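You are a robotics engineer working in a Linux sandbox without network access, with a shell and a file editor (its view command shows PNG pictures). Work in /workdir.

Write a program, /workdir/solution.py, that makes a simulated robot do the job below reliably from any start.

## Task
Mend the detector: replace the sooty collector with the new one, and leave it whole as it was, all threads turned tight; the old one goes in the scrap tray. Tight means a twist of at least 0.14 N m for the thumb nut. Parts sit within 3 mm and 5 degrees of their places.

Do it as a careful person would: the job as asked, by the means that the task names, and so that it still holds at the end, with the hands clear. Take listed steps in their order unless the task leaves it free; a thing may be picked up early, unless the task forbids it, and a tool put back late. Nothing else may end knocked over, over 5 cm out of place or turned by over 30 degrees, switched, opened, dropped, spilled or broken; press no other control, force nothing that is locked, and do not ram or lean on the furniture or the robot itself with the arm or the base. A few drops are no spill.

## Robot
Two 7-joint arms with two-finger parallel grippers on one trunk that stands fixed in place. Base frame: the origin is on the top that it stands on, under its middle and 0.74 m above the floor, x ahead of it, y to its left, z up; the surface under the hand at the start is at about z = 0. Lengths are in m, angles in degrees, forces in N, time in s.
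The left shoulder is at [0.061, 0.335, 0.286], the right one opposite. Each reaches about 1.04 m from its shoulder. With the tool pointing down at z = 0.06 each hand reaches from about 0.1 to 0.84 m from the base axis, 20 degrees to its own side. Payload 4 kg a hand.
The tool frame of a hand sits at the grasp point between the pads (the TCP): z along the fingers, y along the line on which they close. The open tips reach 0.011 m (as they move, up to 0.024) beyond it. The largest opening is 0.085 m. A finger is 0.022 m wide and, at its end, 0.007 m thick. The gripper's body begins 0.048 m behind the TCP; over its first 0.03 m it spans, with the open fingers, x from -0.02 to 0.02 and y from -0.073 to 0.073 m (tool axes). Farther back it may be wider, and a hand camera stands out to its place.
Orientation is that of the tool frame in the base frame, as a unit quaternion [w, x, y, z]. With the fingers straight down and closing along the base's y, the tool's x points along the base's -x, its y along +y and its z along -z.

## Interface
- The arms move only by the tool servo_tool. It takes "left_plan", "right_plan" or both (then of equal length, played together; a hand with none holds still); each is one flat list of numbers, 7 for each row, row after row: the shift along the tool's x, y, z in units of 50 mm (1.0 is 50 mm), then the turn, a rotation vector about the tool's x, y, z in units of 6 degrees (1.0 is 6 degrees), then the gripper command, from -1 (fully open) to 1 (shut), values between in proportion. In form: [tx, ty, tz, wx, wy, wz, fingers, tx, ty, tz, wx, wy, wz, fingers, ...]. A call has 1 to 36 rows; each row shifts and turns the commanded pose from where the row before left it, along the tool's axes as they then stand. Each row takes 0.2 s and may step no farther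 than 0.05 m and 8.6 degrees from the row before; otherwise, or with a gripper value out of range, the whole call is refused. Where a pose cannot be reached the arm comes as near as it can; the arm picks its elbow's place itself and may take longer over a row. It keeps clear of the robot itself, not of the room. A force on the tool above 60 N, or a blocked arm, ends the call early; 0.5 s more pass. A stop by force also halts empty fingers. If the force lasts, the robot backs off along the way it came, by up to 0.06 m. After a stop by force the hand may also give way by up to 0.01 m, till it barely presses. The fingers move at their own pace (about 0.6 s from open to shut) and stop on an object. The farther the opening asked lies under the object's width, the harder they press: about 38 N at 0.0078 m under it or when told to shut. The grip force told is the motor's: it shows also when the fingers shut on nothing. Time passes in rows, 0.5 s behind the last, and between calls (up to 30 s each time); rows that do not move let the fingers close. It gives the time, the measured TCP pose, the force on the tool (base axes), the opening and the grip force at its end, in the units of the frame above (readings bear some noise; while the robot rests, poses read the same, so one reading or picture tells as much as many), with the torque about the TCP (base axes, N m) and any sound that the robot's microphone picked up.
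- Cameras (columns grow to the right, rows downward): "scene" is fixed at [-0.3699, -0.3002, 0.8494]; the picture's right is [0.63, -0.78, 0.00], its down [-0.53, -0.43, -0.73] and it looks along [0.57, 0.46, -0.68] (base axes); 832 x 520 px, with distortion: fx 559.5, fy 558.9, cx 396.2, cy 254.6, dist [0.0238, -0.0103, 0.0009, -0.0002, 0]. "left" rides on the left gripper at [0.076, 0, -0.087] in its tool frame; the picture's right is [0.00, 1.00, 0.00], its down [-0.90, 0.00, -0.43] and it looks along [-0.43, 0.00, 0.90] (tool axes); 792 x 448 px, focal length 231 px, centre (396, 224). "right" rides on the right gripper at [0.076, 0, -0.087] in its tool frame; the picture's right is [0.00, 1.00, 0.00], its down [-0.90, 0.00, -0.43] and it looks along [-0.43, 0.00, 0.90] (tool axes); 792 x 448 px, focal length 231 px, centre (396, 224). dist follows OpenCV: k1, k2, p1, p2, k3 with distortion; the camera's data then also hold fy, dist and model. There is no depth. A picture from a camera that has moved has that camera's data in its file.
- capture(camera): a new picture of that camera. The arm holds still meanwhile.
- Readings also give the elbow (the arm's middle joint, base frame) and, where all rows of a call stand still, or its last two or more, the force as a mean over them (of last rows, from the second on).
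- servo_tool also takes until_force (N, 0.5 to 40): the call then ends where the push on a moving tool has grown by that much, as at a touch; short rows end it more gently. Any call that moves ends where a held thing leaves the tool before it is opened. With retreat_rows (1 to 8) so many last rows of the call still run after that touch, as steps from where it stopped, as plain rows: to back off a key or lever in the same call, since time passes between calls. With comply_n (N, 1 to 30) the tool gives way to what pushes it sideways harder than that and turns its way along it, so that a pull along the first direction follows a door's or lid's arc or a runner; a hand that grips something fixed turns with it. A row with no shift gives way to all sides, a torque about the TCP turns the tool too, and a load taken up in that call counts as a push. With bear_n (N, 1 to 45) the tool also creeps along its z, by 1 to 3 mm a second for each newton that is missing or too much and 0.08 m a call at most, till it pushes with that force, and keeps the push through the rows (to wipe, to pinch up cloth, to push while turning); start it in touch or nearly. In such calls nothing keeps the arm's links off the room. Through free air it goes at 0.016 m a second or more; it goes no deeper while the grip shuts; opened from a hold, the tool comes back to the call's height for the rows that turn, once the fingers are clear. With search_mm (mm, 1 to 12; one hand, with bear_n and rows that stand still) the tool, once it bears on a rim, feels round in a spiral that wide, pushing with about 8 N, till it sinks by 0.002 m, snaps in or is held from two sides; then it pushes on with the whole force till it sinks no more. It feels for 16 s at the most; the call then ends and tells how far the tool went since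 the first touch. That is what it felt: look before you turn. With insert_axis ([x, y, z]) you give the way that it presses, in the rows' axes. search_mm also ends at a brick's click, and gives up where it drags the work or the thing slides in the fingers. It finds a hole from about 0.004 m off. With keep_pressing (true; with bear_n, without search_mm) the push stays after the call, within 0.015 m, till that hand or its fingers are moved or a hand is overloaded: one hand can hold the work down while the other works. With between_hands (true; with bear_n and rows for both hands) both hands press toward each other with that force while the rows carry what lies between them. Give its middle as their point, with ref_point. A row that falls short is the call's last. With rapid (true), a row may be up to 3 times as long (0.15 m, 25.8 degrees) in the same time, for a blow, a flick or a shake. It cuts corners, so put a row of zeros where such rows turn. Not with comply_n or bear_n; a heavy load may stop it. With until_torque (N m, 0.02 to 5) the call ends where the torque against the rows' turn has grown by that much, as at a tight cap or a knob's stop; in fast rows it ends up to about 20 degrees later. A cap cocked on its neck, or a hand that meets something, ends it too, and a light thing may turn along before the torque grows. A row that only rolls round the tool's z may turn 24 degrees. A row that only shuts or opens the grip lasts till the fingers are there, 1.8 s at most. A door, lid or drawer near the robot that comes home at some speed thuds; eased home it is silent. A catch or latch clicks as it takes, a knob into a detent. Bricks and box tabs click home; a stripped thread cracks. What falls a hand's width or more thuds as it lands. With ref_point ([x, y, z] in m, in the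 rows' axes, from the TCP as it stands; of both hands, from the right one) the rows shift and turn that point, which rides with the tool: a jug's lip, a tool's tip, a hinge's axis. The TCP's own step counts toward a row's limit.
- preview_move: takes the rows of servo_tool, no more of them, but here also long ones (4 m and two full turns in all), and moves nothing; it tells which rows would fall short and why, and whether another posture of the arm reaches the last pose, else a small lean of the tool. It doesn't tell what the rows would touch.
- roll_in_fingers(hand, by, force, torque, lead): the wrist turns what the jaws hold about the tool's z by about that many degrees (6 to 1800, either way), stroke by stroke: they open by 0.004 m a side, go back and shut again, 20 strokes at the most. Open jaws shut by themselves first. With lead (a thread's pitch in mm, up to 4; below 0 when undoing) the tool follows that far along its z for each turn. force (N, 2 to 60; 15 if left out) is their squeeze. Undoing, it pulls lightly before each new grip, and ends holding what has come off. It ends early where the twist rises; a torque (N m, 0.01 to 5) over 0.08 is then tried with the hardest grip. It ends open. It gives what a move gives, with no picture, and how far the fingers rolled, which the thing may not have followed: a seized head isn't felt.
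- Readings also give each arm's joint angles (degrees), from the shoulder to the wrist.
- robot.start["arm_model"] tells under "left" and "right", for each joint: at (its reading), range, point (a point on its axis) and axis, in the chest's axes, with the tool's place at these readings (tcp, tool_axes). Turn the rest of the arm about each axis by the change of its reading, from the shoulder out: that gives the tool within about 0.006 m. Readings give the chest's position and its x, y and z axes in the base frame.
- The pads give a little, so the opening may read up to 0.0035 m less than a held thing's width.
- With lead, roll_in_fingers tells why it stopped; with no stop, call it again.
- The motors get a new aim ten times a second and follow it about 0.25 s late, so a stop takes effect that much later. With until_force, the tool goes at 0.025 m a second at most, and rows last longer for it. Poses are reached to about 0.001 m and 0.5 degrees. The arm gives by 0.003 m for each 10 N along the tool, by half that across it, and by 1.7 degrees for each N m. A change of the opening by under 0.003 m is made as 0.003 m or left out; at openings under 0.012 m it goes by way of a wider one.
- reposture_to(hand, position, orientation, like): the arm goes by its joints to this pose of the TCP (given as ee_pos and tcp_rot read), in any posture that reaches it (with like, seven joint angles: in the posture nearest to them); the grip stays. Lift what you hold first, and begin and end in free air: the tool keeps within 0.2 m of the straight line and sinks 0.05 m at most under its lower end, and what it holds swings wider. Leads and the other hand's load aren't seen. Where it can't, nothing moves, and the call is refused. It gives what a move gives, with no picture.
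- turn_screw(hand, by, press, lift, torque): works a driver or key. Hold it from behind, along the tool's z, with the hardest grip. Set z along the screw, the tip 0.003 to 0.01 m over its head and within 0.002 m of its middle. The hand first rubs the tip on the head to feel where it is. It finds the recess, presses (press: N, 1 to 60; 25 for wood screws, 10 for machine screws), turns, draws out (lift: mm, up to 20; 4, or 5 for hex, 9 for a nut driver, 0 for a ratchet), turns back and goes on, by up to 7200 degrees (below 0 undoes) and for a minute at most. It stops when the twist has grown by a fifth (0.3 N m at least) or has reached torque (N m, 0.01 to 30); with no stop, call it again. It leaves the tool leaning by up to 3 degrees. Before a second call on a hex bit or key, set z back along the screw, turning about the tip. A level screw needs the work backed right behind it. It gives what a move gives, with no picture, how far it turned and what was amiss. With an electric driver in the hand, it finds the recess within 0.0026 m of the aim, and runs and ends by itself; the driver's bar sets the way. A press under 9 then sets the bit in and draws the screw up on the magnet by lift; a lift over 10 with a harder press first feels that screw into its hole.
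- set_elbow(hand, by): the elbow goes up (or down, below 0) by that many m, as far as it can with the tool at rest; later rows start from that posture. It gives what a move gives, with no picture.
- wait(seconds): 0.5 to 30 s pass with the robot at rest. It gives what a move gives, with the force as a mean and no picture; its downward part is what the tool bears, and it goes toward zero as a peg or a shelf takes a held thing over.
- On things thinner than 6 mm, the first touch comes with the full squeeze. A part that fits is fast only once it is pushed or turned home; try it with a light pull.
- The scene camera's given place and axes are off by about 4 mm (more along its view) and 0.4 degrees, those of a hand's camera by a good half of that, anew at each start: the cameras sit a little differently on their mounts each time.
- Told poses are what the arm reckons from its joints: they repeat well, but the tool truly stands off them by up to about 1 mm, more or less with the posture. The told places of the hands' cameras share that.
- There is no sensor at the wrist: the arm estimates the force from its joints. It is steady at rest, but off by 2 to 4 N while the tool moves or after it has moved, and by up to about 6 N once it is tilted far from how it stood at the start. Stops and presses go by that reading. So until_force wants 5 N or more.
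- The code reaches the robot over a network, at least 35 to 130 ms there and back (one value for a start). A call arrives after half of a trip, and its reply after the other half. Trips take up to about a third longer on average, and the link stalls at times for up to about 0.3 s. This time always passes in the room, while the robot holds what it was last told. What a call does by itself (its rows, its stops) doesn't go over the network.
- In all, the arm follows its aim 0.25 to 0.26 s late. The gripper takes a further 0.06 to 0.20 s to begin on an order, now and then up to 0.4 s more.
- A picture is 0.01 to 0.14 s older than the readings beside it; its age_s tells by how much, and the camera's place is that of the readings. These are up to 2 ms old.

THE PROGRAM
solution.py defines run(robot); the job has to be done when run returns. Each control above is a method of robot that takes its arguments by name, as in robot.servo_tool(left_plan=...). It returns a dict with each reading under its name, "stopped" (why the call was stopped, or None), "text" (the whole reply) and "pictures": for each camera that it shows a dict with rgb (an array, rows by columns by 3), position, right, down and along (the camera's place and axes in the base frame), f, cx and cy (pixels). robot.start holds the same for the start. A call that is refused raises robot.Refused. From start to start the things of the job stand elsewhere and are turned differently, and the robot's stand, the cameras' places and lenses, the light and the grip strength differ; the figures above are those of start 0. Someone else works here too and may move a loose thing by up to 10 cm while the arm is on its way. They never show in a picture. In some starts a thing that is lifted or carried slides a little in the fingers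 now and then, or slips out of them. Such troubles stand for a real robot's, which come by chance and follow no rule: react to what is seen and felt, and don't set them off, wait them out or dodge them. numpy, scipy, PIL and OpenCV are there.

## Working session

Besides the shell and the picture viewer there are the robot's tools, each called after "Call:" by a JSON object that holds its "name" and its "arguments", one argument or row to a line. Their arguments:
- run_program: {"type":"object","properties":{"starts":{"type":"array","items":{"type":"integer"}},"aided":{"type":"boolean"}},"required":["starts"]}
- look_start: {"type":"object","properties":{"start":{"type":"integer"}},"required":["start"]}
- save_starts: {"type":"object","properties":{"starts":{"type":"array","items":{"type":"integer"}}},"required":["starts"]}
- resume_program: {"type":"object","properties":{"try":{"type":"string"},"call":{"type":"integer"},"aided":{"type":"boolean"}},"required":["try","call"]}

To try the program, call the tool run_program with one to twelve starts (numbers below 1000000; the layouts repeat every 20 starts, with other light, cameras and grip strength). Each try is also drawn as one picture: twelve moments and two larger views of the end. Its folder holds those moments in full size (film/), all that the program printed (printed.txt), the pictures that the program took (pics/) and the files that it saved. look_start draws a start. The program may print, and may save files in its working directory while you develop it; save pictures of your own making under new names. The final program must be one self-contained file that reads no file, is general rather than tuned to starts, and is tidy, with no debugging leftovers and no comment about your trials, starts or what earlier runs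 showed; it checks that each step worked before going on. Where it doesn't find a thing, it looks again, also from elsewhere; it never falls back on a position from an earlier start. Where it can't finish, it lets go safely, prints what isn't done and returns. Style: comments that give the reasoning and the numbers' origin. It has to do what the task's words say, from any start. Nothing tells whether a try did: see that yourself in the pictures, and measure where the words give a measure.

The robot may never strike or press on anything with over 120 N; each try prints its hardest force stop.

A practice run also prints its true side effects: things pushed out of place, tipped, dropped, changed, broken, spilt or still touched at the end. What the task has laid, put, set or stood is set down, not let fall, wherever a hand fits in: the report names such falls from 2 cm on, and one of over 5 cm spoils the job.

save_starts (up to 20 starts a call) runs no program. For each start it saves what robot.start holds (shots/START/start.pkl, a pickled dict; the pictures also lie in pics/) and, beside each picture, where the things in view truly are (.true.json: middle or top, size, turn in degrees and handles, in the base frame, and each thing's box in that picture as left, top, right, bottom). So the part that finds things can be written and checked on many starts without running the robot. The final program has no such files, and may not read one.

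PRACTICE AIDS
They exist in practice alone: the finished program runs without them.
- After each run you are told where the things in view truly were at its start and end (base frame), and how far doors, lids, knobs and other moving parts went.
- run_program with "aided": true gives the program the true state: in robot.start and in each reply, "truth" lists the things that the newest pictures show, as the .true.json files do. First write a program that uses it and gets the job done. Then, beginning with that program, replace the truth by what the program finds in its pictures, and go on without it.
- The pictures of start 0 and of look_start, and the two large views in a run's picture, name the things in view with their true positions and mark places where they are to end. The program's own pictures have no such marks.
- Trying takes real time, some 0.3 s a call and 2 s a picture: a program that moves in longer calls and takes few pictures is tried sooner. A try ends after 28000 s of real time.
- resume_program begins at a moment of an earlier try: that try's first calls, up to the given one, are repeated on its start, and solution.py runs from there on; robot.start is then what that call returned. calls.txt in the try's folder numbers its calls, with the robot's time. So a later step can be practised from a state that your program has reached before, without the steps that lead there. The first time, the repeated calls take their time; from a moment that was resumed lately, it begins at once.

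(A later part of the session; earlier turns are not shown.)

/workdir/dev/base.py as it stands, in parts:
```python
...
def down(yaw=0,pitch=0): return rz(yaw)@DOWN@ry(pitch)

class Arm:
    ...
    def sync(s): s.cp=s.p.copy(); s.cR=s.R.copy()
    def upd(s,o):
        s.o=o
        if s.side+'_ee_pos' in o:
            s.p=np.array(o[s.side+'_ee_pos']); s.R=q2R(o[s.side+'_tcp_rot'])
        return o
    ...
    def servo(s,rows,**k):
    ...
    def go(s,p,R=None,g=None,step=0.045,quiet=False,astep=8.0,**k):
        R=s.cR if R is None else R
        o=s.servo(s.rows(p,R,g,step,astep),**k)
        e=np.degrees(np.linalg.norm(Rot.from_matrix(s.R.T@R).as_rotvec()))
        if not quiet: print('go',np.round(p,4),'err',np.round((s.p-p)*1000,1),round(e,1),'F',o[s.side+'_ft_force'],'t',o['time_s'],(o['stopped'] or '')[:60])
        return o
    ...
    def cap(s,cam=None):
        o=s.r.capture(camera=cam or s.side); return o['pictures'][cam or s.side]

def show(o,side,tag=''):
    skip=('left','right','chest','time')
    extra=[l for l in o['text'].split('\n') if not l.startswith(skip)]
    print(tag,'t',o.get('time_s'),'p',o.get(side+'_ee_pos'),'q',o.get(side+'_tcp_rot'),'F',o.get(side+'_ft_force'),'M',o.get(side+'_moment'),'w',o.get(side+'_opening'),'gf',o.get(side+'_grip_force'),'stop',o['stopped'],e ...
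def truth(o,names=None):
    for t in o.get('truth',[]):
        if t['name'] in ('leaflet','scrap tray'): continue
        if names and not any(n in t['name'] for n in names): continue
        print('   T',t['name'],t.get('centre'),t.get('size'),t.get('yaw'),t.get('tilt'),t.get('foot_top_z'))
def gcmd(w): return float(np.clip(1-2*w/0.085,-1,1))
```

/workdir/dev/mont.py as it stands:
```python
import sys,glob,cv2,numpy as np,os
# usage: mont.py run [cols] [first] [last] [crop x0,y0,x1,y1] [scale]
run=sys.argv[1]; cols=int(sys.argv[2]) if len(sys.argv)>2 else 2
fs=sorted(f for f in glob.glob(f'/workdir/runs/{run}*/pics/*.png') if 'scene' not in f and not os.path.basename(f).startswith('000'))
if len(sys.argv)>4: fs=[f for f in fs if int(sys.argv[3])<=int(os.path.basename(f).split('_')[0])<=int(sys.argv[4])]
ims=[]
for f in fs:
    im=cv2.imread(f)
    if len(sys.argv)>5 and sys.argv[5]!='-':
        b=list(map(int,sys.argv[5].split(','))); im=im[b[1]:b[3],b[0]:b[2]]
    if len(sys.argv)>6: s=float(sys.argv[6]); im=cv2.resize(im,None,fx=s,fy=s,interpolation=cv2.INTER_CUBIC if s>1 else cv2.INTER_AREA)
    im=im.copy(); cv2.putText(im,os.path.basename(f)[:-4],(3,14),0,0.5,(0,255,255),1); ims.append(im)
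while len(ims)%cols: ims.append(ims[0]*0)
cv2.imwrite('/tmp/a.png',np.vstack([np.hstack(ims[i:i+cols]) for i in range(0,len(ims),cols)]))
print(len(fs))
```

```bash
cat /workdir/runs/010*/printed.txt | cut -c1-190
```

```text
go [0.23  0.12  0.046] err [ 0.1  0.  -0.2] 0.3 F [0.2, 0.0, 0.3] t 603.5 
sooty (0, 1) from [0.1383 0.1365 0.1083] [0.138, 0.136, 0.084] to [0.1382 0.1355 0.0939] dz -0.1 [0.138, 0.136, 0.07] 0 [0.9, -0.3, 1.3] 0.0152
sooty (0, -1) from [0.1379 0.1338 0.108 ] [0.138, 0.134, 0.084] to [0.1383 0.1343 0.0941] dz 0.1 [0.138, 0.134, 0.07] 0 [1.3, 0.3, 2.8] 0.0152
sooty (0, 2) from [0.1383 0.1364 0.1072] [0.138, 0.136, 0.083] to [0.1383 0.1361 0.1003] dz 6.3 [0.138, 0.136, 0.076] 0 [-0.1, -0.6, 3.2] 0.0152
sooty (0, -2) from [0.1382 0.1328 0.1082] [0.138, 0.133, 0.084] to [0.1384 0.1326 0.1019] dz 7.9 [0.139, 0.133, 0.078] 0 [1.5, 2.3, 0.4] 0.0152
sooty (2, 0) from [0.1403 0.1349 0.108 ] [0.14, 0.135, 0.084] to [0.1404 0.1347 0.1018] dz 7.8 [0.14, 0.135, 0.078] 0 [1.4, 0.6, 1.8] 0.0152
sooty (-2, 0) from [0.1366 0.135  0.1076] [0.136, 0.135, 0.084] to [0.1371 0.1351 0.094 ] dz 0.0 [0.137, 0.135, 0.07] 0 [0.5, 0.4, 1.7] 0.0152
sooty (0, 3) from [0.1385 0.1375 0.1076] [0.138, 0.137, 0.084] to [0.1382 0.138  0.1018] dz 7.8 [0.138, 0.138, 0.078] 0 [0.4, 0.1, 1.8] 0.0152
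sooty (0, -3) from [0.1385 0.1317 0.1074] [0.138, 0.132, 0.084] to [0.1381 0.1318 0.102 ] dz 8.0 [0.138, 0.132, 0.078] 0 [-0.6, 0.0, 1.8] 0.0152
sooty (0, 0) from [0.138  0.135  0.1076] [0.138, 0.135, 0.084] to [0.1384 0.1346 0.094 ] dz 0.0 [0.138, 0.135, 0.07] 0 [0.2, -0.2, 1.9] 0.0152
   T sooty collector [0.138, 0.135, 0.07] [0.026, 0.025, 0.044] -89.0 0 [0.048, 0.092]
go [0.23   0.0405 0.026 ] err [ 0.3 -0.1 -1.1] 0.3 F [0.1, 1.5, -0.4] t 650.3 
insul (0, 1) from [0.138  0.136  0.1226] [0.138, 0.137, 0.105] to [0.138  0.1366 0.1172] dz 32.2 [0.138, 0.137, 0.099] 0 [1.9, -0.3, 1.2] 0.0292
insul (0, -1) from [0.1383 0.1345 0.1227] [0.138, 0.135, 0.105] to [0.1382 0.134  0.0838] dz -1.2 [0.138, 0.135, 0.066] 0 [1.3, 0.2, 2.9] 0.0292
insul (0, 2) from [0.1383 0.1366 0.123 ] [0.138, 0.137, 0.105] to [0.1381 0.1372 0.1171] dz 32.1 [0.138, 0.138, 0.099] 1 [0.8, 1.0, 0.6] 0.0292
insul (0, -2) from [0.1379 0.1331 0.1229] [0.138, 0.134, 0.105] to [0.1379 0.1334 0.0838] dz -1.2 [0.138, 0.134, 0.066] 0 [1.0, 0.0, 2.5] 0.0292
insul (2, 0) from [0.1407 0.1343 0.1227] [0.141, 0.135, 0.105] to [0.1403 0.1354 0.1172] dz 32.2 [0.14, 0.136, 0.099] 0 [0.8, 0.4, -0.7] 0.0292
insul (-2, 0) from [0.1357 0.1351 0.1225] [0.136, 0.136, 0.104] to [0.1361 0.1356 0.1169] dz 31.9 [0.136, 0.136, 0.099] 1 [1.8, 0.7, 1.1] 0.0292
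insul (0, 3) from [0.138  0.1378 0.123 ] [0.138, 0.139, 0.105] to [0.1381 0.1383 0.1168] dz 31.8 [0.138, 0.139, 0.099] 1 [-0.1, 2.5, 0.2] 0.0292
insul (0, -3) from [0.1386 0.1324 0.1229] [0.139, 0.133, 0.105] to [0.1382 0.1328 0.084 ] dz -1.0 [0.138, 0.134, 0.066] 0 [1.5, 1.9, 5.0] 0.0292
insul (0, 0) from [0.1379 0.1348 0.1226] [0.138, 0.135, 0.105] to [0.1379 0.1352 0.1155] dz 30.5 [0.138, 0.136, 0.098] 1 [-0.4, -0.7, 0.9] 0.0292
   T insulator ring [0.138, 0.135, 0.049] [0.03, 0.029, 0.014] -91.0 0 [0.042, 0.056]
   T insulator ring [0.138, 0.135, 0.066] [0.03, 0.029, 0.014] -84.0 0 [0.059, 0.073]
go [ 0.26  -0.14   0.068] err [-0.3 -0.5 -1.2] 0.2 F [0.2, 0.4, 2.2] t 701.0 
chimney (0, 1) from [0.1379 0.1354 0.1642] [0.138, 0.136, 0.13] to [0.1379 0.1356 0.1173] dz -0.7 [0.138, 0.136, 0.083] 0 [1.7, -0.2, 4.5] 0.028
chimney (0, -1) from [0.138  0.1336 0.1655] [0.138, 0.134, 0.131] to [0.1384 0.1338 0.1172] dz -0.8 [0.138, 0.134, 0.083] 0 [0.3, -0.2, 5.6] 0.028
chimney (0, 2) from [0.1378 0.1369 0.166 ] [0.138, 0.137, 0.132] to [0.1384 0.137  0.1183] dz 0.3 [0.139, 0.136, 0.084] 3 [0.9, -1.4, 3.8] 0.028
chimney (0, -2) from [0.1377 0.1326 0.1668] [0.138, 0.133, 0.133] to [0.1377 0.1334 0.1392] dz 21.2 [0.138, 0.134, 0.105] 0 [-0.7, 0.9, 1.1] 0.028
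chimney (2, 0) from [0.1401 0.1343 0.1657] [0.14, 0.135, 0.132] to [0.1387 0.1344 0.117 ] dz -1.0 [0.139, 0.135, 0.083] 0 [-0.5, 0.3, 1.7] 0.028
chimney (-2, 0) from [0.1362 0.1348 0.1651] [0.136, 0.135, 0.131] to [0.137  0.1349 0.117 ] dz -1.0 [0.137, 0.135, 0.083] 0 [1.8, -2.9, 4.1] 0.028
chimney (0, 3) from [0.1374 0.1377 0.165 ] [0.138, 0.138, 0.131] to [0.1381 0.1377 0.139 ] dz 21.0 [0.138, 0.137, 0.105] 4 [1.7, 1.7, -0.3] 0.028
chimney (0, -3) from [0.138  0.1318 0.1662] [0.138, 0.131, 0.132] to [0.1383 0.1327 0.1407] dz 22.7 [0.138, 0.132, 0.107] 3 [1.6, 1.9, 0.5] 0.028
chimney (0, 0) from [0.1377 0.1346 0.1642] [0.138, 0.134, 0.13] to [0.1389 0.1352 0.14  ] dz 22.0 [0.139, 0.135, 0.106] 2 [1.8, 0.3, -2.1] 0.028
   T detector chimney [0.138, 0.134, 0.083] [0.044, 0.044, 0.066] -89.0 0 [0.05, 0.116]
go [ 0.34  -0.219  0.026] err [ 0.  -0.1 -0.9] 0.4 F [0.8, 0.5, -0.7] t 768.7 
plate (0, 1) from [0.1366 0.1354 0.1461] [0.345, -0.222, 0.005] to [0.1366 0.1354 0.1399] dz 33.9 [0.345, -0.222, 0.005] 0 [0.6, -0.9, 2.3] 0.0
plate (0, -1) from [0.137  0.1333 0.1483] [0.345, -0.222, 0.005] to [0.1364 0.1335 0.1399] dz 33.9 [0.345, -0.222, 0.005] 0 [1.5, 1.2, 1.9] 0.0
plate (0, 2) from [0.137  0.1365 0.148 ] [0.345, -0.222, 0.005] to [0.1364 0.1363 0.1397] dz 33.7 [0.345, -0.222, 0.005] 0 [0.1, 0.6, 1.9] 0.0
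plate (0, -2) from [0.1372 0.133  0.1476] [0.345, -0.222, 0.005] to [0.1361 0.1325 0.1399] dz 33.9 [0.345, -0.222, 0.005] 0 [1.1, 1.5, 2.5] 0.0
plate (2, 0) from [0.1388 0.1338 0.1478] [0.345, -0.222, 0.005] to [0.1387 0.1343 0.14  ] dz 34.0 [0.345, -0.222, 0.005] 0 [1.4, -0.2, 2.7] 0.0
plate (-2, 0) from [0.1345 0.1337 0.1479] [0.345, -0.222, 0.005] to [0.1347 0.1341 0.1397] dz 33.7 [0.345, -0.222, 0.005] 0 [1.4, 1.9, 0.6] 0.0
plate (0, 3) from [0.1364 0.1371 0.148 ] [0.345, -0.222, 0.005] to [0.1364 0.1365 0.14  ] dz 34.0 [0.345, -0.222, 0.005] 0 [2.4, 0.4, 1.4] 0.0
plate (0, -3) from [0.137  0.1313 0.1477] [0.345, -0.222, 0.005] to [0.1363 0.1315 0.1399] dz 33.9 [0.345, -0.222, 0.005] 0 [2.8, -0.4, 2.6] 0.0
plate (0, 0) from [0.137  0.134  0.1481] [0.345, -0.222, 0.005] to [0.1364 0.134  0.14  ] dz 34.0 [0.345, -0.222, 0.005] 0 [0.5, -0.2, 3.1] 0.0
   T clamp plate [0.345, -0.222, 0.005] [0.128, 0.042, 0.01] -97.0 0 [0.0, 0.01]
go [0.138 0.135 0.16 ] err [-1.3 -0.6  0.3] 0.3 F [0.2, 1.2, -1.4] t 807.2 
   T insulator ring [0.138, 0.134, 0.049] [0.03, 0.029, 0.014] -92.0 0 [0.042, 0.056]
   T new collector [0.115, 0.047, 0.022] [0.026, 0.025, 0.044] -99.0 0 [0.0, 0.044]
   T insulator ring [0.138, 0.134, 0.066] [0.03, 0.029, 0.014] -87.0 0 [0.059, 0.073]
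   T detector chimney [0.138, 0.134, 0.083] [0.044, 0.044, 0.066] -89.0 0 [0.05, 0.116]
   T clamp plate [0.345, -0.222, 0.005] [0.128, 0.042, 0.01] -97.0 0 [0.0, 0.01]
   T thumb nut [0.22, -0.019, 0.007] [0.022, 0.022, 0.014] -45.0 0 [0.0, 0.014]
   T thumb nut [0.221, -0.069, 0.007] [0.022, 0.022, 0.014] -45.0 0 [0.0, 0.014]
   T sooty collector [0.138, 0.134, 0.07] [0.026, 0.025, 0.044] -97.0 0 [0.048, 0.092]
```

```bash
cd /workdir; ls runs/010_start0/pics | grep png | tr '\n' ' '; python3 dev/mont.py 010 3 188 999 150,0,640,400 1.0; grep -n "" runs/010_start0/calls.txt | sed -n 278,292p
```

```text
189_right.png 196_right.png 198_right.png 233_right.png 235_right.png 271_right.png 273_right.png 308_right.png 310_right.png 340_right.png 10
278:278 767.5 s servo_tool
279:279 768.7 s servo_tool
280:280 770.5 s servo_tool
281:281 771.7 s servo_tool
282:282 771.8 s capture
283:283 774.5 s servo_tool
284:284 774.6 s capture
285:285 775.5 s servo_tool
286:286 777.2 s servo_tool
287:287 778.2 s servo_tool
288:288 779.0 s servo_tool
289:289 780.8 s servo_tool
290:290 781.6 s servo_tool
291:291 782.5 s servo_tool
292:292 784.2 s servo_tool
```

View /tmp/a.png

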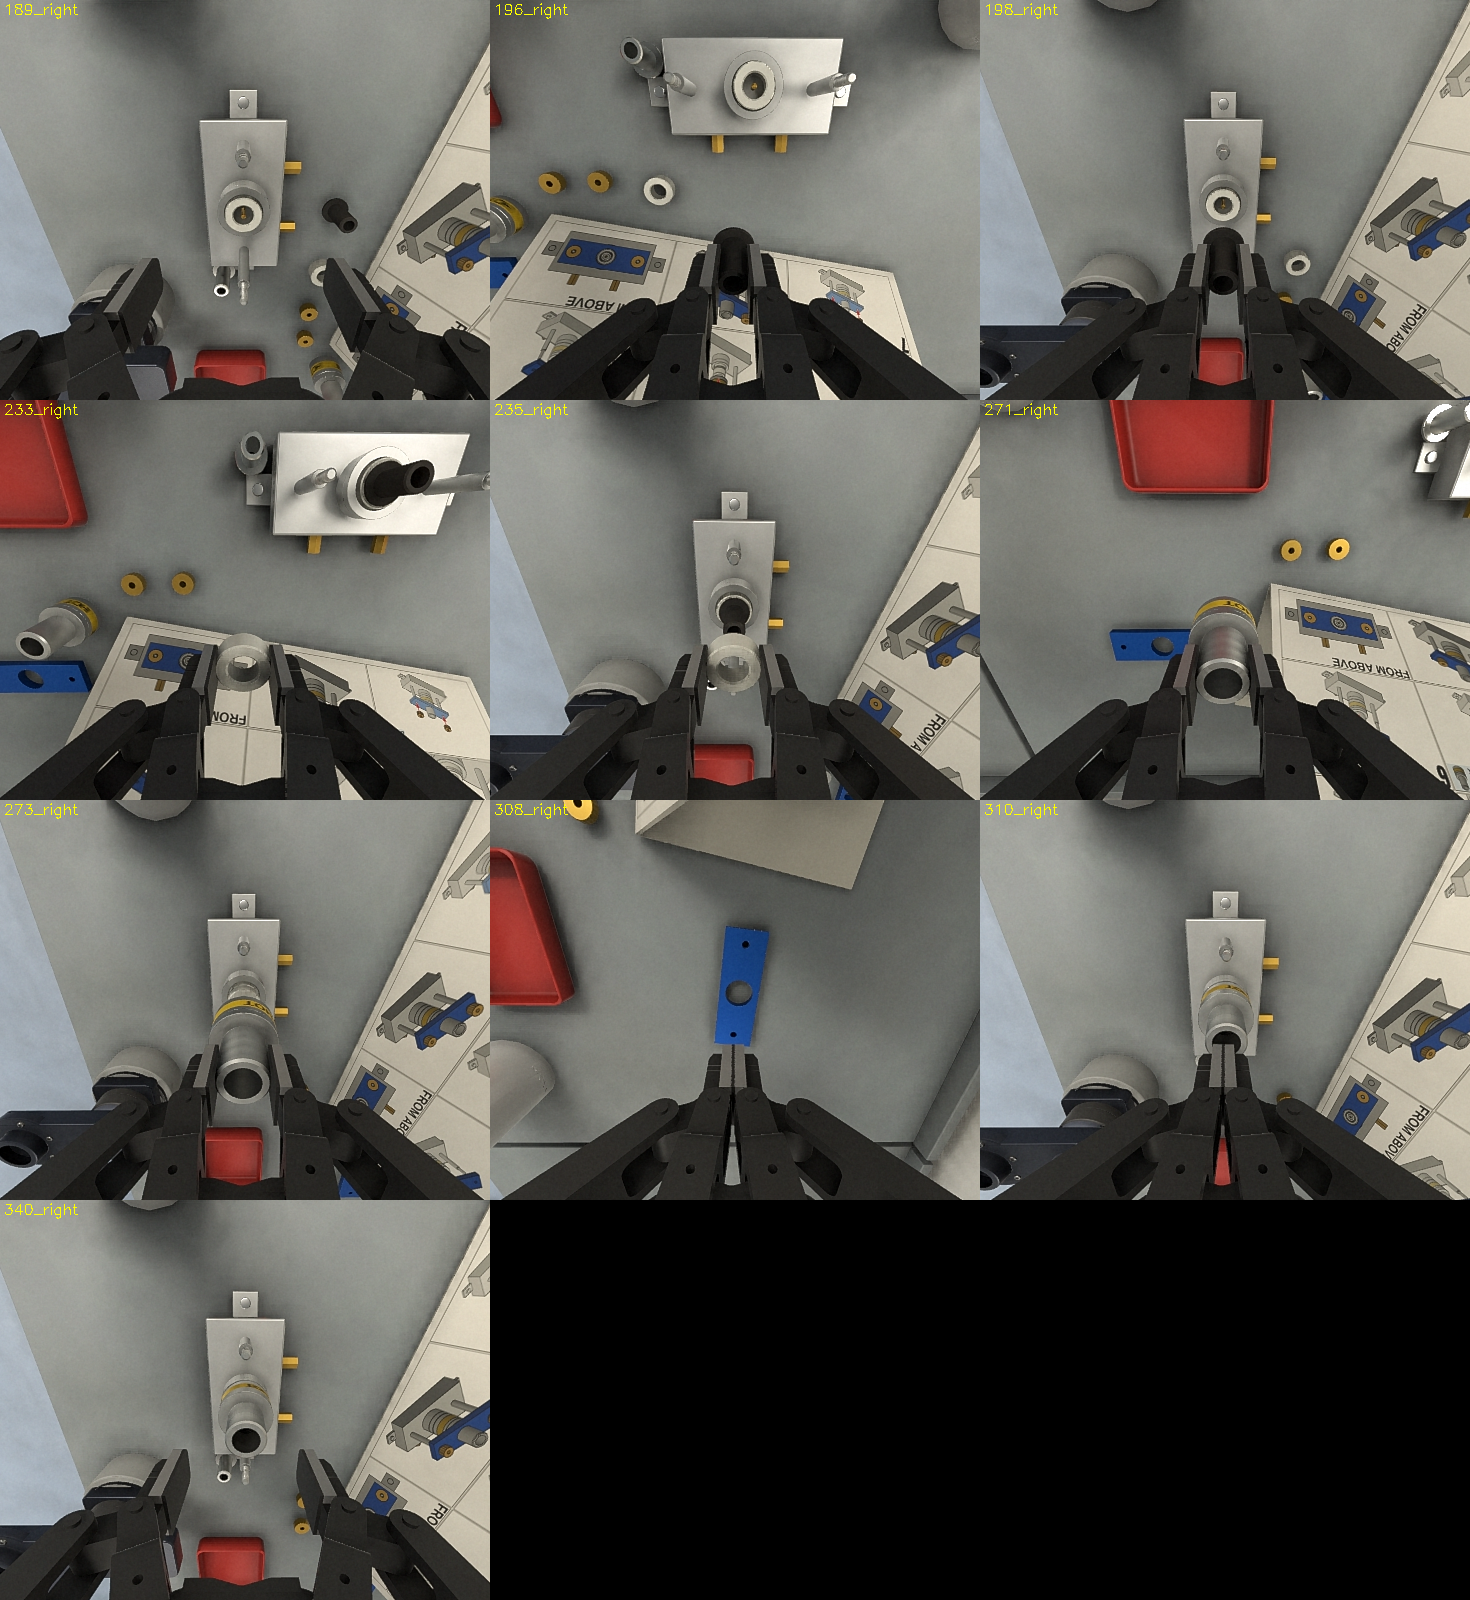

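```bash
cd /workdir; cat > dev/e9.py <<'EOF'
def run(robot):
    A=Arm(robot,'right'); A.g=gcmd(0.06)
    c=np.array([0.138,0.135])
    def grip(g):
        A.servo([[0]*6+[g]])
    def T(n,k=0): return [t for t in A.o['truth'] if n in t['name']]
    def S(t,n=['plate']): show(A.o,'right',t); truth(A.o,n)
    S('start'); grip(1); S('grip'); A.go([0.34,-0.219,0.16],down(-90)); S('lift'); A.cap()
    for k in range(2):
        if A.o['right_opening']>0.03: break
        t=T('plate')[0]; x,y,_=t['centre']
        A.go([x,y,0.06],down(t['yaw']),g=gcmd(0.06)); A.go([x,y,0.0245],step=0.01); grip(1); S('grip'); A.go([x,y,0.16]); S('lift')
    A.go([*c,0.16],down(-90)); A.cap(); S('over')
    def tests(name,ztop,zseat,offs):
        for d in offs+[(0,0,0)]:
            xy=c+np.array(d[:2])/1000
            A.go([*xy,ztop],down(-90+d[2]),quiet=1)
            t=min(T(name),key=lambda t:np.linalg.norm(np.array(t['centre'])-A.p)); p0=A.p.copy()
            o=A.go([*xy,zseat-0.004],step=0.003,until_force=8,quiet=1)
            t2=min(T(name),key=lambda t:np.linalg.norm(np.array(t['centre'])-A.p))
            print(name,d,'from',p0,t['centre'],t['yaw'],'to',A.p,'dz',round((A.p[2]-zseat)*1000,1),t2['centre'],t2['tilt'],o['right_ft_force'],o['right_opening'])
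            if d!=(0,0,0): A.go([*xy,ztop],step=0.01,quiet=1)
    tests('plate',0.146,0.105,[(0,1,0),(0,-1,0),(0,2,0),(0,-2,0),(2,0,0),(-2,0,0),(0,0,2)]); grip(gcmd(0.06)); S('rel')
    A.go([*c,0.16]); A.cap()
    # nut
    A.go([0.22,-0.019,0.16],down(0),g=gcmd(0.04)); A.go([0.22,-0.019,0.04]); A.go([0.22,-0.019,0.026],step=0.01); grip(1); A.go([0.22,-0.019,0.16]); S('nut lifted',['nut'])
    A.go([0.138,0.185,0.135],down(0)); A.cap(); S('over',['nut'])
    A.go([0.138,0.185,0.112],step=0.002,until_force=6); S('touch',['nut']); A.cap()
EOF
cat dev/base.py dev/e9.py > solution.py
```

```text
(no output)
```

Call:
{"name": "resume_program", "arguments": {
  "try": "runs/010_start0",
  "call": 279,
  "aided": true
}}

```text
start 0: the program ran to its end; ended at 830 s after 40 calls; force stops 1, the hardest at 60 N; side effects: fid nut0 is still touched; picture: runs/011_start0/film.png
truly, at the start (base frame, m): new collector middle [0.115, 0.047, 0.022], turned -99.0 degrees; detector chimney middle [0.138, 0.135, 0.083], turned -90.0 degrees; clamp plate middle [0.138, 0.135, 0.085], turned -90.0 degrees; thumb nut middle [0.138, 0.185, 0.097], turned -90.0 degrees; thumb nut middle [0.138, 0.085, 0.097], turned -90.0 degrees; scrap tray top [0.118, -0.165, 0.004], turned -90.0 degrees; leaflet middle [0.392, 0.1, 0.133], turned -102.0 degrees; scrap tray middle [0.118, -0.165, 0.013], turned -90.0 degrees
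truly, at the end (base frame, m): new collector middle [0.115, 0.047, 0.022], turned -99.0 degrees; insulator ring middle [0.137, 0.136, 0.066], turned -83.0 degrees; detector chimney middle [0.137, 0.135, 0.083], turned -85.0 degrees; clamp plate middle [0.138, 0.135, 0.085], turned -90.0 degrees; thumb nut middle [0.138, 0.185, 0.103], turned -45.0 degrees; thumb nut middle [0.221, -0.069, 0.007], turned -45.0 degrees; sooty collector middle [0.137, 0.135, 0.07], turned -93.0 degrees; scrap tray top [0.118, -0.165, 0.004], turned -90.0 degrees; leaflet middle [0.394, 0.101, 0.133], turned -102.0 degrees; scrap tray middle [0.118, -0.165, 0.013], turned -90.0 degrees
2) from [0.1378 0.1349 0.1456] [0.138, 0.134, 0.129] -88.0 to [0.1372 0.1353 0.1205] dz 15.5 [0.137, 0.134, 0.104] 1 [-1.5, 0.2, 0.6] 0.042
plate (0, 0, 0) from [0.1374 0.1346 0.1458] [0.138, 0.133, 0.129] -90.0 to [0.1378 0.1357 0.1021] dz -2.9 [0.138, 0.134, 0.085] 0 [0.5, 1.2, 1.7] 0.042
rel t 816.8 p [0.1378, 0.1355, 0.1007] q [0.001, 0.706, 0.708, -0.001] F [0.5, 0.7, 0.9] M [0.02, 0.08, 0.02] w 0.0604 gf 0.1 stop None ['stops so far: 1, the hardest at 60 N']
   T clamp plate [0.138, 0.134, 0.085] [0.128, 0.042, 0.01] -90.0 0 [0.08, 0.09]
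go [0.138 0.135 0.16 ] err [-0.1 -0.3  0.3] 0.2 F [1.4, 0.7, -0.3] t 818.0 
go [ 0.22  -0.019  0.16 ] err [-0.1  0.2 -0.4] 0.3 F [2.9, 1.5, 0.3] t 821.2 
go [ 0.22  -0.019  0.04 ] err [-0.9 -0.5 -0.6] 0.3 F [0.7, 0.8, 2.7] t 822.4 
go [ 0.22  -0.019  0.026] err [-1.   0.1 -0.2] 0.2 F [0.8, 0.2, 1.1] t 823.4 
go [ 0.22  -0.019  0.16 ] err [-0.5  0.4  0.2] 0.2 F [0.8, 0.3, -0.7] t 825.7 
nut lifted t 825.7 p [0.2195, -0.0186, 0.1602] q [-0.001, -0.001, 1.0, 0.0] F [0.8, 0.3, -0.7] M [0.05, 0.17, -0.2] w 0.0212 gf 37.5 stop None ['stops so far: 1, the hardest at 60 N']
   T thumb nut [0.22, -0.019, 0.142] [0.022, 0.022, 0.014] -45.0 0 [0.135, 0.149]
   T thumb nut [0.221, -0.069, 0.007] [0.022, 0.022, 0.014] -45.0 0 [0.0, 0.014]
go [0.138 0.185 0.135] err [-0.8  0.4 -0.6] 0.2 F [1.3, 2.0, -2.1] t 827.5 
over t 827.5 p [0.1372, 0.1854, 0.1344] q [-0.001, -0.001, 1.0, 0.0] F [1.3, 2.0, -2.1] M [-0.2, 0.17, -0.06] w 0.0212 gf 38.1 stop None ['stops so far: 1, the hardest at 60 N']
   T thumb nut [0.138, 0.185, 0.116] [0.022, 0.022, 0.014] -45.0 0 [0.109, 0.123]
   T thumb nut [0.221, -0.069, 0.007] [0.022, 0.022, 0.014] -45.0 0 [0.0, 0.014]
go [0.138 0.185 0.112] err [-1.   0.1  9.3] 0.2 F [1.8, -0.1, 1.0] t 830.1 stopped in row 9 (right hand): the force on the tool changed
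touch t 830.1 p [0.137, 0.1851, 0.1213] q [-0.001, -0.001, 1.0, 0.0] F [1.8, -0.1, 1.0] M [0.08, 0.23, 0.03] w 0.0212 gf 37.4 stop stopped in row 9 (right hand): the force on the tool changed by as much as was asked; the commanded pose now lies on the row's line, as far along as the tool got ['stops so far: 1, the hardest at 60 N', "stopped in row 9 (right hand): the force on the tool changed by as much as was asked; the commanded pose now lies on the row's line, as far along as the tool got"]
   T thumb nut [0.138, 0.185, 0.103] [0.022, 0.022, 0.014] -45.0 0 [0.096, 0.11]
   T thumb nut [0.221, -0.069, 0.007] [0.022, 0.022, 0.014] -45.0 0 [0.0, 0.014]
```

```bash
cat /workdir/runs/011*/printed.txt | cut -c1-220; tail -2 /workdir/runs/011*/calls.txt
```

```text
start t 770.7 p [0.3405, -0.2186, 0.0188] q [0.0, 0.708, 0.707, 0.0] F [-5.8, -0.8, 42.4] M [-0.04, 0.28, 0.02] w 0.0604 gf 16.8 stop None []
   T clamp plate [0.34, -0.219, 0.005] [0.128, 0.042, 0.01] -90.0 0 [0.0, 0.01]
grip t 771.4 p [0.3397, -0.2183, 0.0223] q [-0.001, 0.708, 0.706, -0.001] F [1.8, 0.5, 12.4] M [0.2, 0.53, -0.13] w 0.042 gf 37.8 stop stopped in row 1 (right hand): the force on the tool passed its limit at 60 N (the re
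   T clamp plate [0.34, -0.219, 0.005] [0.128, 0.042, 0.01] -90.0 0 [0.0, 0.01]
go [ 0.34  -0.219  0.16 ] err [-0.8  0.1 -3. ] 0.2 F [0.8, 1.0, -0.7] t 772.8 
lift t 772.8 p [0.3392, -0.2189, 0.157] q [0.0, 0.708, 0.706, 0.0] F [0.8, 1.0, -0.7] M [-0.17, 0.03, -0.01] w 0.042 gf 38.2 stop None ['stops so far: 1, the hardest at 60 N']
   T clamp plate [0.339, -0.22, 0.14] [0.128, 0.042, 0.01] -90.0 0 [0.135, 0.145]
go [0.138 0.135 0.16 ] err [-0.2 -0.8 -2.3] 0.2 F [1.6, -0.3, -0.1] t 776.4 
over t 776.4 p [0.1378, 0.1342, 0.1577] q [-0.001, 0.708, 0.706, 0.001] F [1.6, -0.3, -0.1] M [0.04, 0.16, 0.06] w 0.042 gf 37.6 stop None ['stops so far: 1, the hardest at 60 N']
   T clamp plate [0.138, 0.133, 0.14] [0.128, 0.042, 0.01] -90.0 0 [0.135, 0.145]
plate (0, 1, 0) from [0.1383 0.1365 0.1436] [0.138, 0.135, 0.126] -90.0 to [0.138  0.1366 0.1019] dz -3.1 [0.138, 0.135, 0.085] 0 [2.4, -1.0, 6.3] 0.042
plate (0, -1, 0) from [0.1372 0.134  0.1439] [0.137, 0.133, 0.127] -90.0 to [0.1373 0.1347 0.1207] dz 15.7 [0.137, 0.133, 0.104] 0 [2.4, -1.5, 1.5] 0.042
plate (0, 2, 0) from [0.1376 0.1365 0.1458] [0.138, 0.135, 0.129] -90.0 to [0.1375 0.1374 0.1021] dz -2.9 [0.138, 0.136, 0.085] 0 [1.0, -1.2, 1.1] 0.042
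plate (0, -2, 0) from [0.1378 0.1333 0.1461] [0.138, 0.132, 0.129] -90.0 to [0.1381 0.1338 0.1379] dz 32.9 [0.138, 0.132, 0.121] 0 [2.5, -0.4, 0.0] 0.042
plate (2, 0, 0) from [0.1398 0.1346 0.1461] [0.14, 0.133, 0.129] -90.0 to [0.14   0.1349 0.1379] dz 32.9 [0.14, 0.134, 0.121] 0 [2.6, 0.9, 1.9] 0.042
plate (-2, 0, 0) from [0.1359 0.1345 0.1458] [0.136, 0.133, 0.129] -90.0 to [0.1356 0.1354 0.1209] dz 15.9 [0.136, 0.134, 0.104] 0 [1.0, 0.1, 2.6] 0.042
plate (0, 0, 2) from [0.1378 0.1349 0.1456] [0.138, 0.134, 0.129] -88.0 to [0.1372 0.1353 0.1205] dz 15.5 [0.137, 0.134, 0.104] 1 [-1.5, 0.2, 0.6] 0.042
plate (0, 0, 0) from [0.1374 0.1346 0.1458] [0.138, 0.133, 0.129] -90.0 to [0.1378 0.1357 0.1021] dz -2.9 [0.138, 0.134, 0.085] 0 [0.5, 1.2, 1.7] 0.042
rel t 816.8 p [0.1378, 0.1355, 0.1007] q [0.001, 0.706, 0.708, -0.001] F [0.5, 0.7, 0.9] M [0.02, 0.08, 0.02] w 0.0604 gf 0.1 stop None ['stops so far: 1, the hardest at 60 N']
   T clamp plate [0.138, 0.134, 0.085] [0.128, 0.042, 0.01] -90.0 0 [0.08, 0.09]
go [0.138 0.135 0.16 ] err [-0.1 -0.3  0.3] 0.2 F [1.4, 0.7, -0.3] t 818.0 
go [ 0.22  -0.019  0.16 ] err [-0.1  0.2 -0.4] 0.3 F [2.9, 1.5, 0.3] t 821.2 
go [ 0.22  -0.019  0.04 ] err [-0.9 -0.5 -0.6] 0.3 F [0.7, 0.8, 2.7] t 822.4 
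go [ 0.22  -0.019  0.026] err [-1.   0.1 -0.2] 0.2 F [0.8, 0.2, 1.1] t 823.4 
go [ 0.22  -0.019  0.16 ] err [-0.5  0.4  0.2] 0.2 F [0.8, 0.3, -0.7] t 825.7 
nut lifted t 825.7 p [0.2195, -0.0186, 0.1602] q [-0.001, -0.001, 1.0, 0.0] F [0.8, 0.3, -0.7] M [0.05, 0.17, -0.2] w 0.0212 gf 37.5 stop None ['stops so far: 1, the hardest at 60 N']
   T thumb nut [0.22, -0.019, 0.142] [0.022, 0.022, 0.014] -45.0 0 [0.135, 0.149]
   T thumb nut [0.221, -0.069, 0.007] [0.022, 0.022, 0.014] -45.0 0 [0.0, 0.014]
go [0.138 0.185 0.135] err [-0.8  0.4 -0.6] 0.2 F [1.3, 2.0, -2.1] t 827.5 
over t 827.5 p [0.1372, 0.1854, 0.1344] q [-0.001, -0.001, 1.0, 0.0] F [1.3, 2.0, -2.1] M [-0.2, 0.17, -0.06] w 0.0212 gf 38.1 stop None ['stops so far: 1, the hardest at 60 N']
   T thumb nut [0.138, 0.185, 0.116] [0.022, 0.022, 0.014] -45.0 0 [0.109, 0.123]
   T thumb nut [0.221, -0.069, 0.007] [0.022, 0.022, 0.014] -45.0 0 [0.0, 0.014]
go [0.138 0.185 0.112] err [-1.   0.1  9.3] 0.2 F [1.8, -0.1, 1.0] t 830.1 stopped in row 9 (right hand): the force on the tool changed
touch t 830.1 p [0.137, 0.1851, 0.1213] q [-0.001, -0.001, 1.0, 0.0] F [1.8, -0.1, 1.0] M [0.08, 0.23, 0.03] w 0.0212 gf 37.4 stop stopped in row 9 (right hand): the force on the tool changed by as much as was asked; the
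   T thumb nut [0.138, 0.185, 0.103] [0.022, 0.022, 0.014] -45.0 0 [0.096, 0.11]
   T thumb nut [0.221, -0.069, 0.007] [0.022, 0.022, 0.014] -45.0 0 [0.0, 0.014]
318 830.1 s servo_tool
319 830.2 s capture
```

```bash
cd /workdir; cat > dev/e10.py <<'EOF'
import time
def run(robot):
    A=Arm(robot,'right'); A.g=gcmd(0.06)
    c=np.array([0.138,0.135])
    def grip(g):
        A.servo([[0]*6+[g]])
    def T(n,k=0): return [t for t in A.o['truth'] if n in t['name']]
    def S(t,n=['plate']): show(A.o,'right',t); truth(A.o,n)
    A.go(A.cp+[0,0,0.02]); A.sync()
    A.go([0.34,-0.219,0.025],down(-90),step=0.01); grip(1); S('grip'); A.go([0.34,-0.219,0.16],down(-90)); S('lift')
    A.go([*c,0.15],down(-90)); S('over'); t=T('plate')[0]
    xy=A.p[:2]+c-t['centre'][:2]
    A.go([*xy,0.145]); A.go([*xy,0.1],step=0.003,until_force=8); grip(gcmd(0.06)); S('rel')
    A.go([*c,0.16])
    def bring(x,y,sy,yaw):
        A.go([*A.cp[:2],0.16],g=gcmd(0.04),quiet=1)
        A.go([x,y,0.16],down(0),g=gcmd(0.04),quiet=1); A.go([x,y,0.04],quiet=1); A.go([x,y,0.026],step=0.01); grip(1); A.go([x,y,0.16],quiet=1)
        A.go([0.138,sy,0.16],down(yaw),quiet=1);A.go([0.138,sy,0.132],down(yaw)); A.cap(); S('over',['nut'])
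        A.go([0.138,sy,0.112],step=0.002,until_force=6); S('touch',['nut'])
    bring(0.22,-0.019,0.185,0)
    for i in range(5):
        t0=time.time()
        o=A.upd(robot.roll_in_fingers(hand='right',by=1800,lead=1.0,torque=0.25,force=15)); S('roll',['nut']); print(time.time()-t0)
        if o['stopped']: break
    print(o['text'])
    A.sync(); A.cap(); A.go(A.cp+[0,0,0.03],down(0)); A.sync()
    bring(0.221,-0.069,0.085,30)
    for i in range(24):
        t0=time.time()
        A.servo([[0]*6+[1]]+[[0,0,0,0,0,4,1]]*5,until_torque=0.3); S('stroke %d'%i,['nut'])
        st=A.o['stopped']
        if st: A.sync()
        A.servo([[0]*6+[gcmd(0.03)]])
        y=np.degrees(np.arctan2(-A.cR[1,0],-A.cR[0,0])); back=(30-y); n=int(np.ceil(back/24))
        A.servo([[0,0,0,0,0,-back/n/6,A.g]]*n+[[0,0,back/360/50,0,0,0,A.g]]); print(time.time()-t0)
        if st: break
    A.go(A.cp+[0,0,0.03]); A.cap(); S('end',['nut'])
EOF
cat dev/base.py dev/e10.py > solution.py
```

```text
(no output)
```

Call:
{"name": "resume_program", "arguments": {
  "try": "runs/010_start0",
  "call": 279,
  "aided": true
}}

```text
start 0: the program ran to its end; ended at 1116 s after 93 calls; force stops 0; side effects: none; picture: runs/012_start0/film.png
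truly, at the start (base frame, m): new collector middle [0.115, 0.047, 0.022], turned -99.0 degrees; detector chimney middle [0.138, 0.135, 0.083], turned -90.0 degrees; clamp plate middle [0.138, 0.135, 0.085], turned -90.0 degrees; thumb nut middle [0.138, 0.185, 0.097], turned -90.0 degrees; thumb nut middle [0.138, 0.085, 0.097], turned -90.0 degrees; scrap tray top [0.118, -0.165, 0.004], turned -90.0 degrees; leaflet middle [0.392, 0.1, 0.133], turned -102.0 degrees; scrap tray middle [0.118, -0.165, 0.013], turned -90.0 degrees
truly, at the end (base frame, m): new collector middle [0.115, 0.047, 0.022], turned -99.0 degrees; detector chimney middle [0.138, 0.134, 0.083], turned -85.0 degrees; clamp plate middle [0.137, 0.134, 0.085], turned -90.0 degrees; thumb nut middle [0.138, 0.185, 0.097], turned -145.0 degrees; thumb nut middle [0.138, 0.085, 0.097], turned -32.0 degrees; scrap tray top [0.118, -0.165, 0.004], turned -90.0 degrees; leaflet middle [0.394, 0.101, 0.133], turned -102.0 degrees; scrap tray middle [0.118, -0.165, 0.013], turned -90.0 degrees
[4.6, 0.8, 2.2] M [-0.11, 0.31, 0.08] w 0.0212 gf 37.9 stop None []
   T thumb nut [0.138, 0.185, 0.097] [0.022, 0.022, 0.014] -145.0 0 [0.09, 0.104]
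   T thumb nut [0.138, 0.085, 0.098] [0.022, 0.022, 0.014] 105.0 0 [0.091, 0.105]
4.435497283935547
stroke 14 t 1089.5 p [0.138, 0.0848, 0.1175] q [-0.001, 0.708, 0.706, -0.002] F [3.0, 0.8, 0.4] M [-0.17, 0.35, -0.03] w 0.0212 gf 38.4 stop None []
   T thumb nut [0.138, 0.185, 0.097] [0.022, 0.022, 0.014] -145.0 0 [0.09, 0.104]
   T thumb nut [0.138, 0.085, 0.098] [0.022, 0.022, 0.014] -15.0 0 [0.091, 0.105]
5.1591126918792725
stroke 15 t 1095.4 p [0.1379, 0.0845, 0.1169] q [-0.001, 0.71, 0.705, 0.0] F [3.0, 0.9, 0.7] M [-0.25, 0.16, -0.03] w 0.0212 gf 37.6 stop None []
   T thumb nut [0.138, 0.185, 0.097] [0.022, 0.022, 0.014] -145.0 0 [0.09, 0.104]
   T thumb nut [0.138, 0.085, 0.098] [0.022, 0.022, 0.014] -135.0 0 [0.091, 0.105]
5.65918493270874
stroke 16 t 1101.4 p [0.138, 0.0848, 0.1161] q [0.001, 0.709, 0.705, 0.001] F [2.7, 0.8, 0.5] M [-0.18, -0.14, 0.13] w 0.0212 gf 38.2 stop None []
   T thumb nut [0.138, 0.185, 0.097] [0.022, 0.022, 0.014] -145.0 0 [0.09, 0.104]
   T thumb nut [0.138, 0.085, 0.097] [0.022, 0.022, 0.014] 105.0 0 [0.09, 0.104]
5.151365518569946
stroke 17 t 1107.4 p [0.1379, 0.0846, 0.1161] q [-0.001, 0.707, 0.707, 0.001] F [3.9, 0.8, 0.5] M [-0.08, 0.34, 0.16] w 0.0212 gf 37.3 stop None []
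   T thumb nut [0.138, 0.185, 0.097] [0.022, 0.022, 0.014] -145.0 0 [0.09, 0.104]
   T thumb nut [0.138, 0.085, 0.097] [0.022, 0.022, 0.014] -13.0 0 [0.09, 0.104]
4.702877521514893
stroke 18 t 1112.3 p [0.1382, 0.0849, 0.1155] q [-0.001, -0.115, 0.993, 0.0] F [0.5, 2.0, 0.3] M [-0.03, -0.03, -0.15] w 0.0212 gf 37.5 stop stopped in row 3 (right hand): the torque grew by the amount asked; the commanded pose is now the measured one ['stopped in row 3 (right hand): the torque grew by the amount asked; the commanded pose is now the measured one']
   T thumb nut [0.138, 0.185, 0.097] [0.022, 0.022, 0.014] -145.0 0 [0.09, 0.104]
   T thumb nut [0.138, 0.085, 0.097] [0.022, 0.022, 0.014] -32.0 0 [0.09, 0.104]
3.142594337463379
go [0.1382 0.0849 0.1455] err [-0.2  0.  -0.3] 0.6 F [0.1, 2.9, 1.2] t 1116.0 
end t 1116.0 p [0.138, 0.0849, 0.1452] q [-0.001, -0.264, 0.965, -0.001] F [0.1, 2.9, 1.2] M [-0.37, -0.04, 0.08] w 0.0304 gf 0.0 stop None []
   T thumb nut [0.138, 0.185, 0.097] [0.022, 0.022, 0.014] -145.0 0 [0.09, 0.104]
   T thumb nut [0.138, 0.085, 0.097] [0.022, 0.022, 0.014] -32.0 0 [0.09, 0.104]
```

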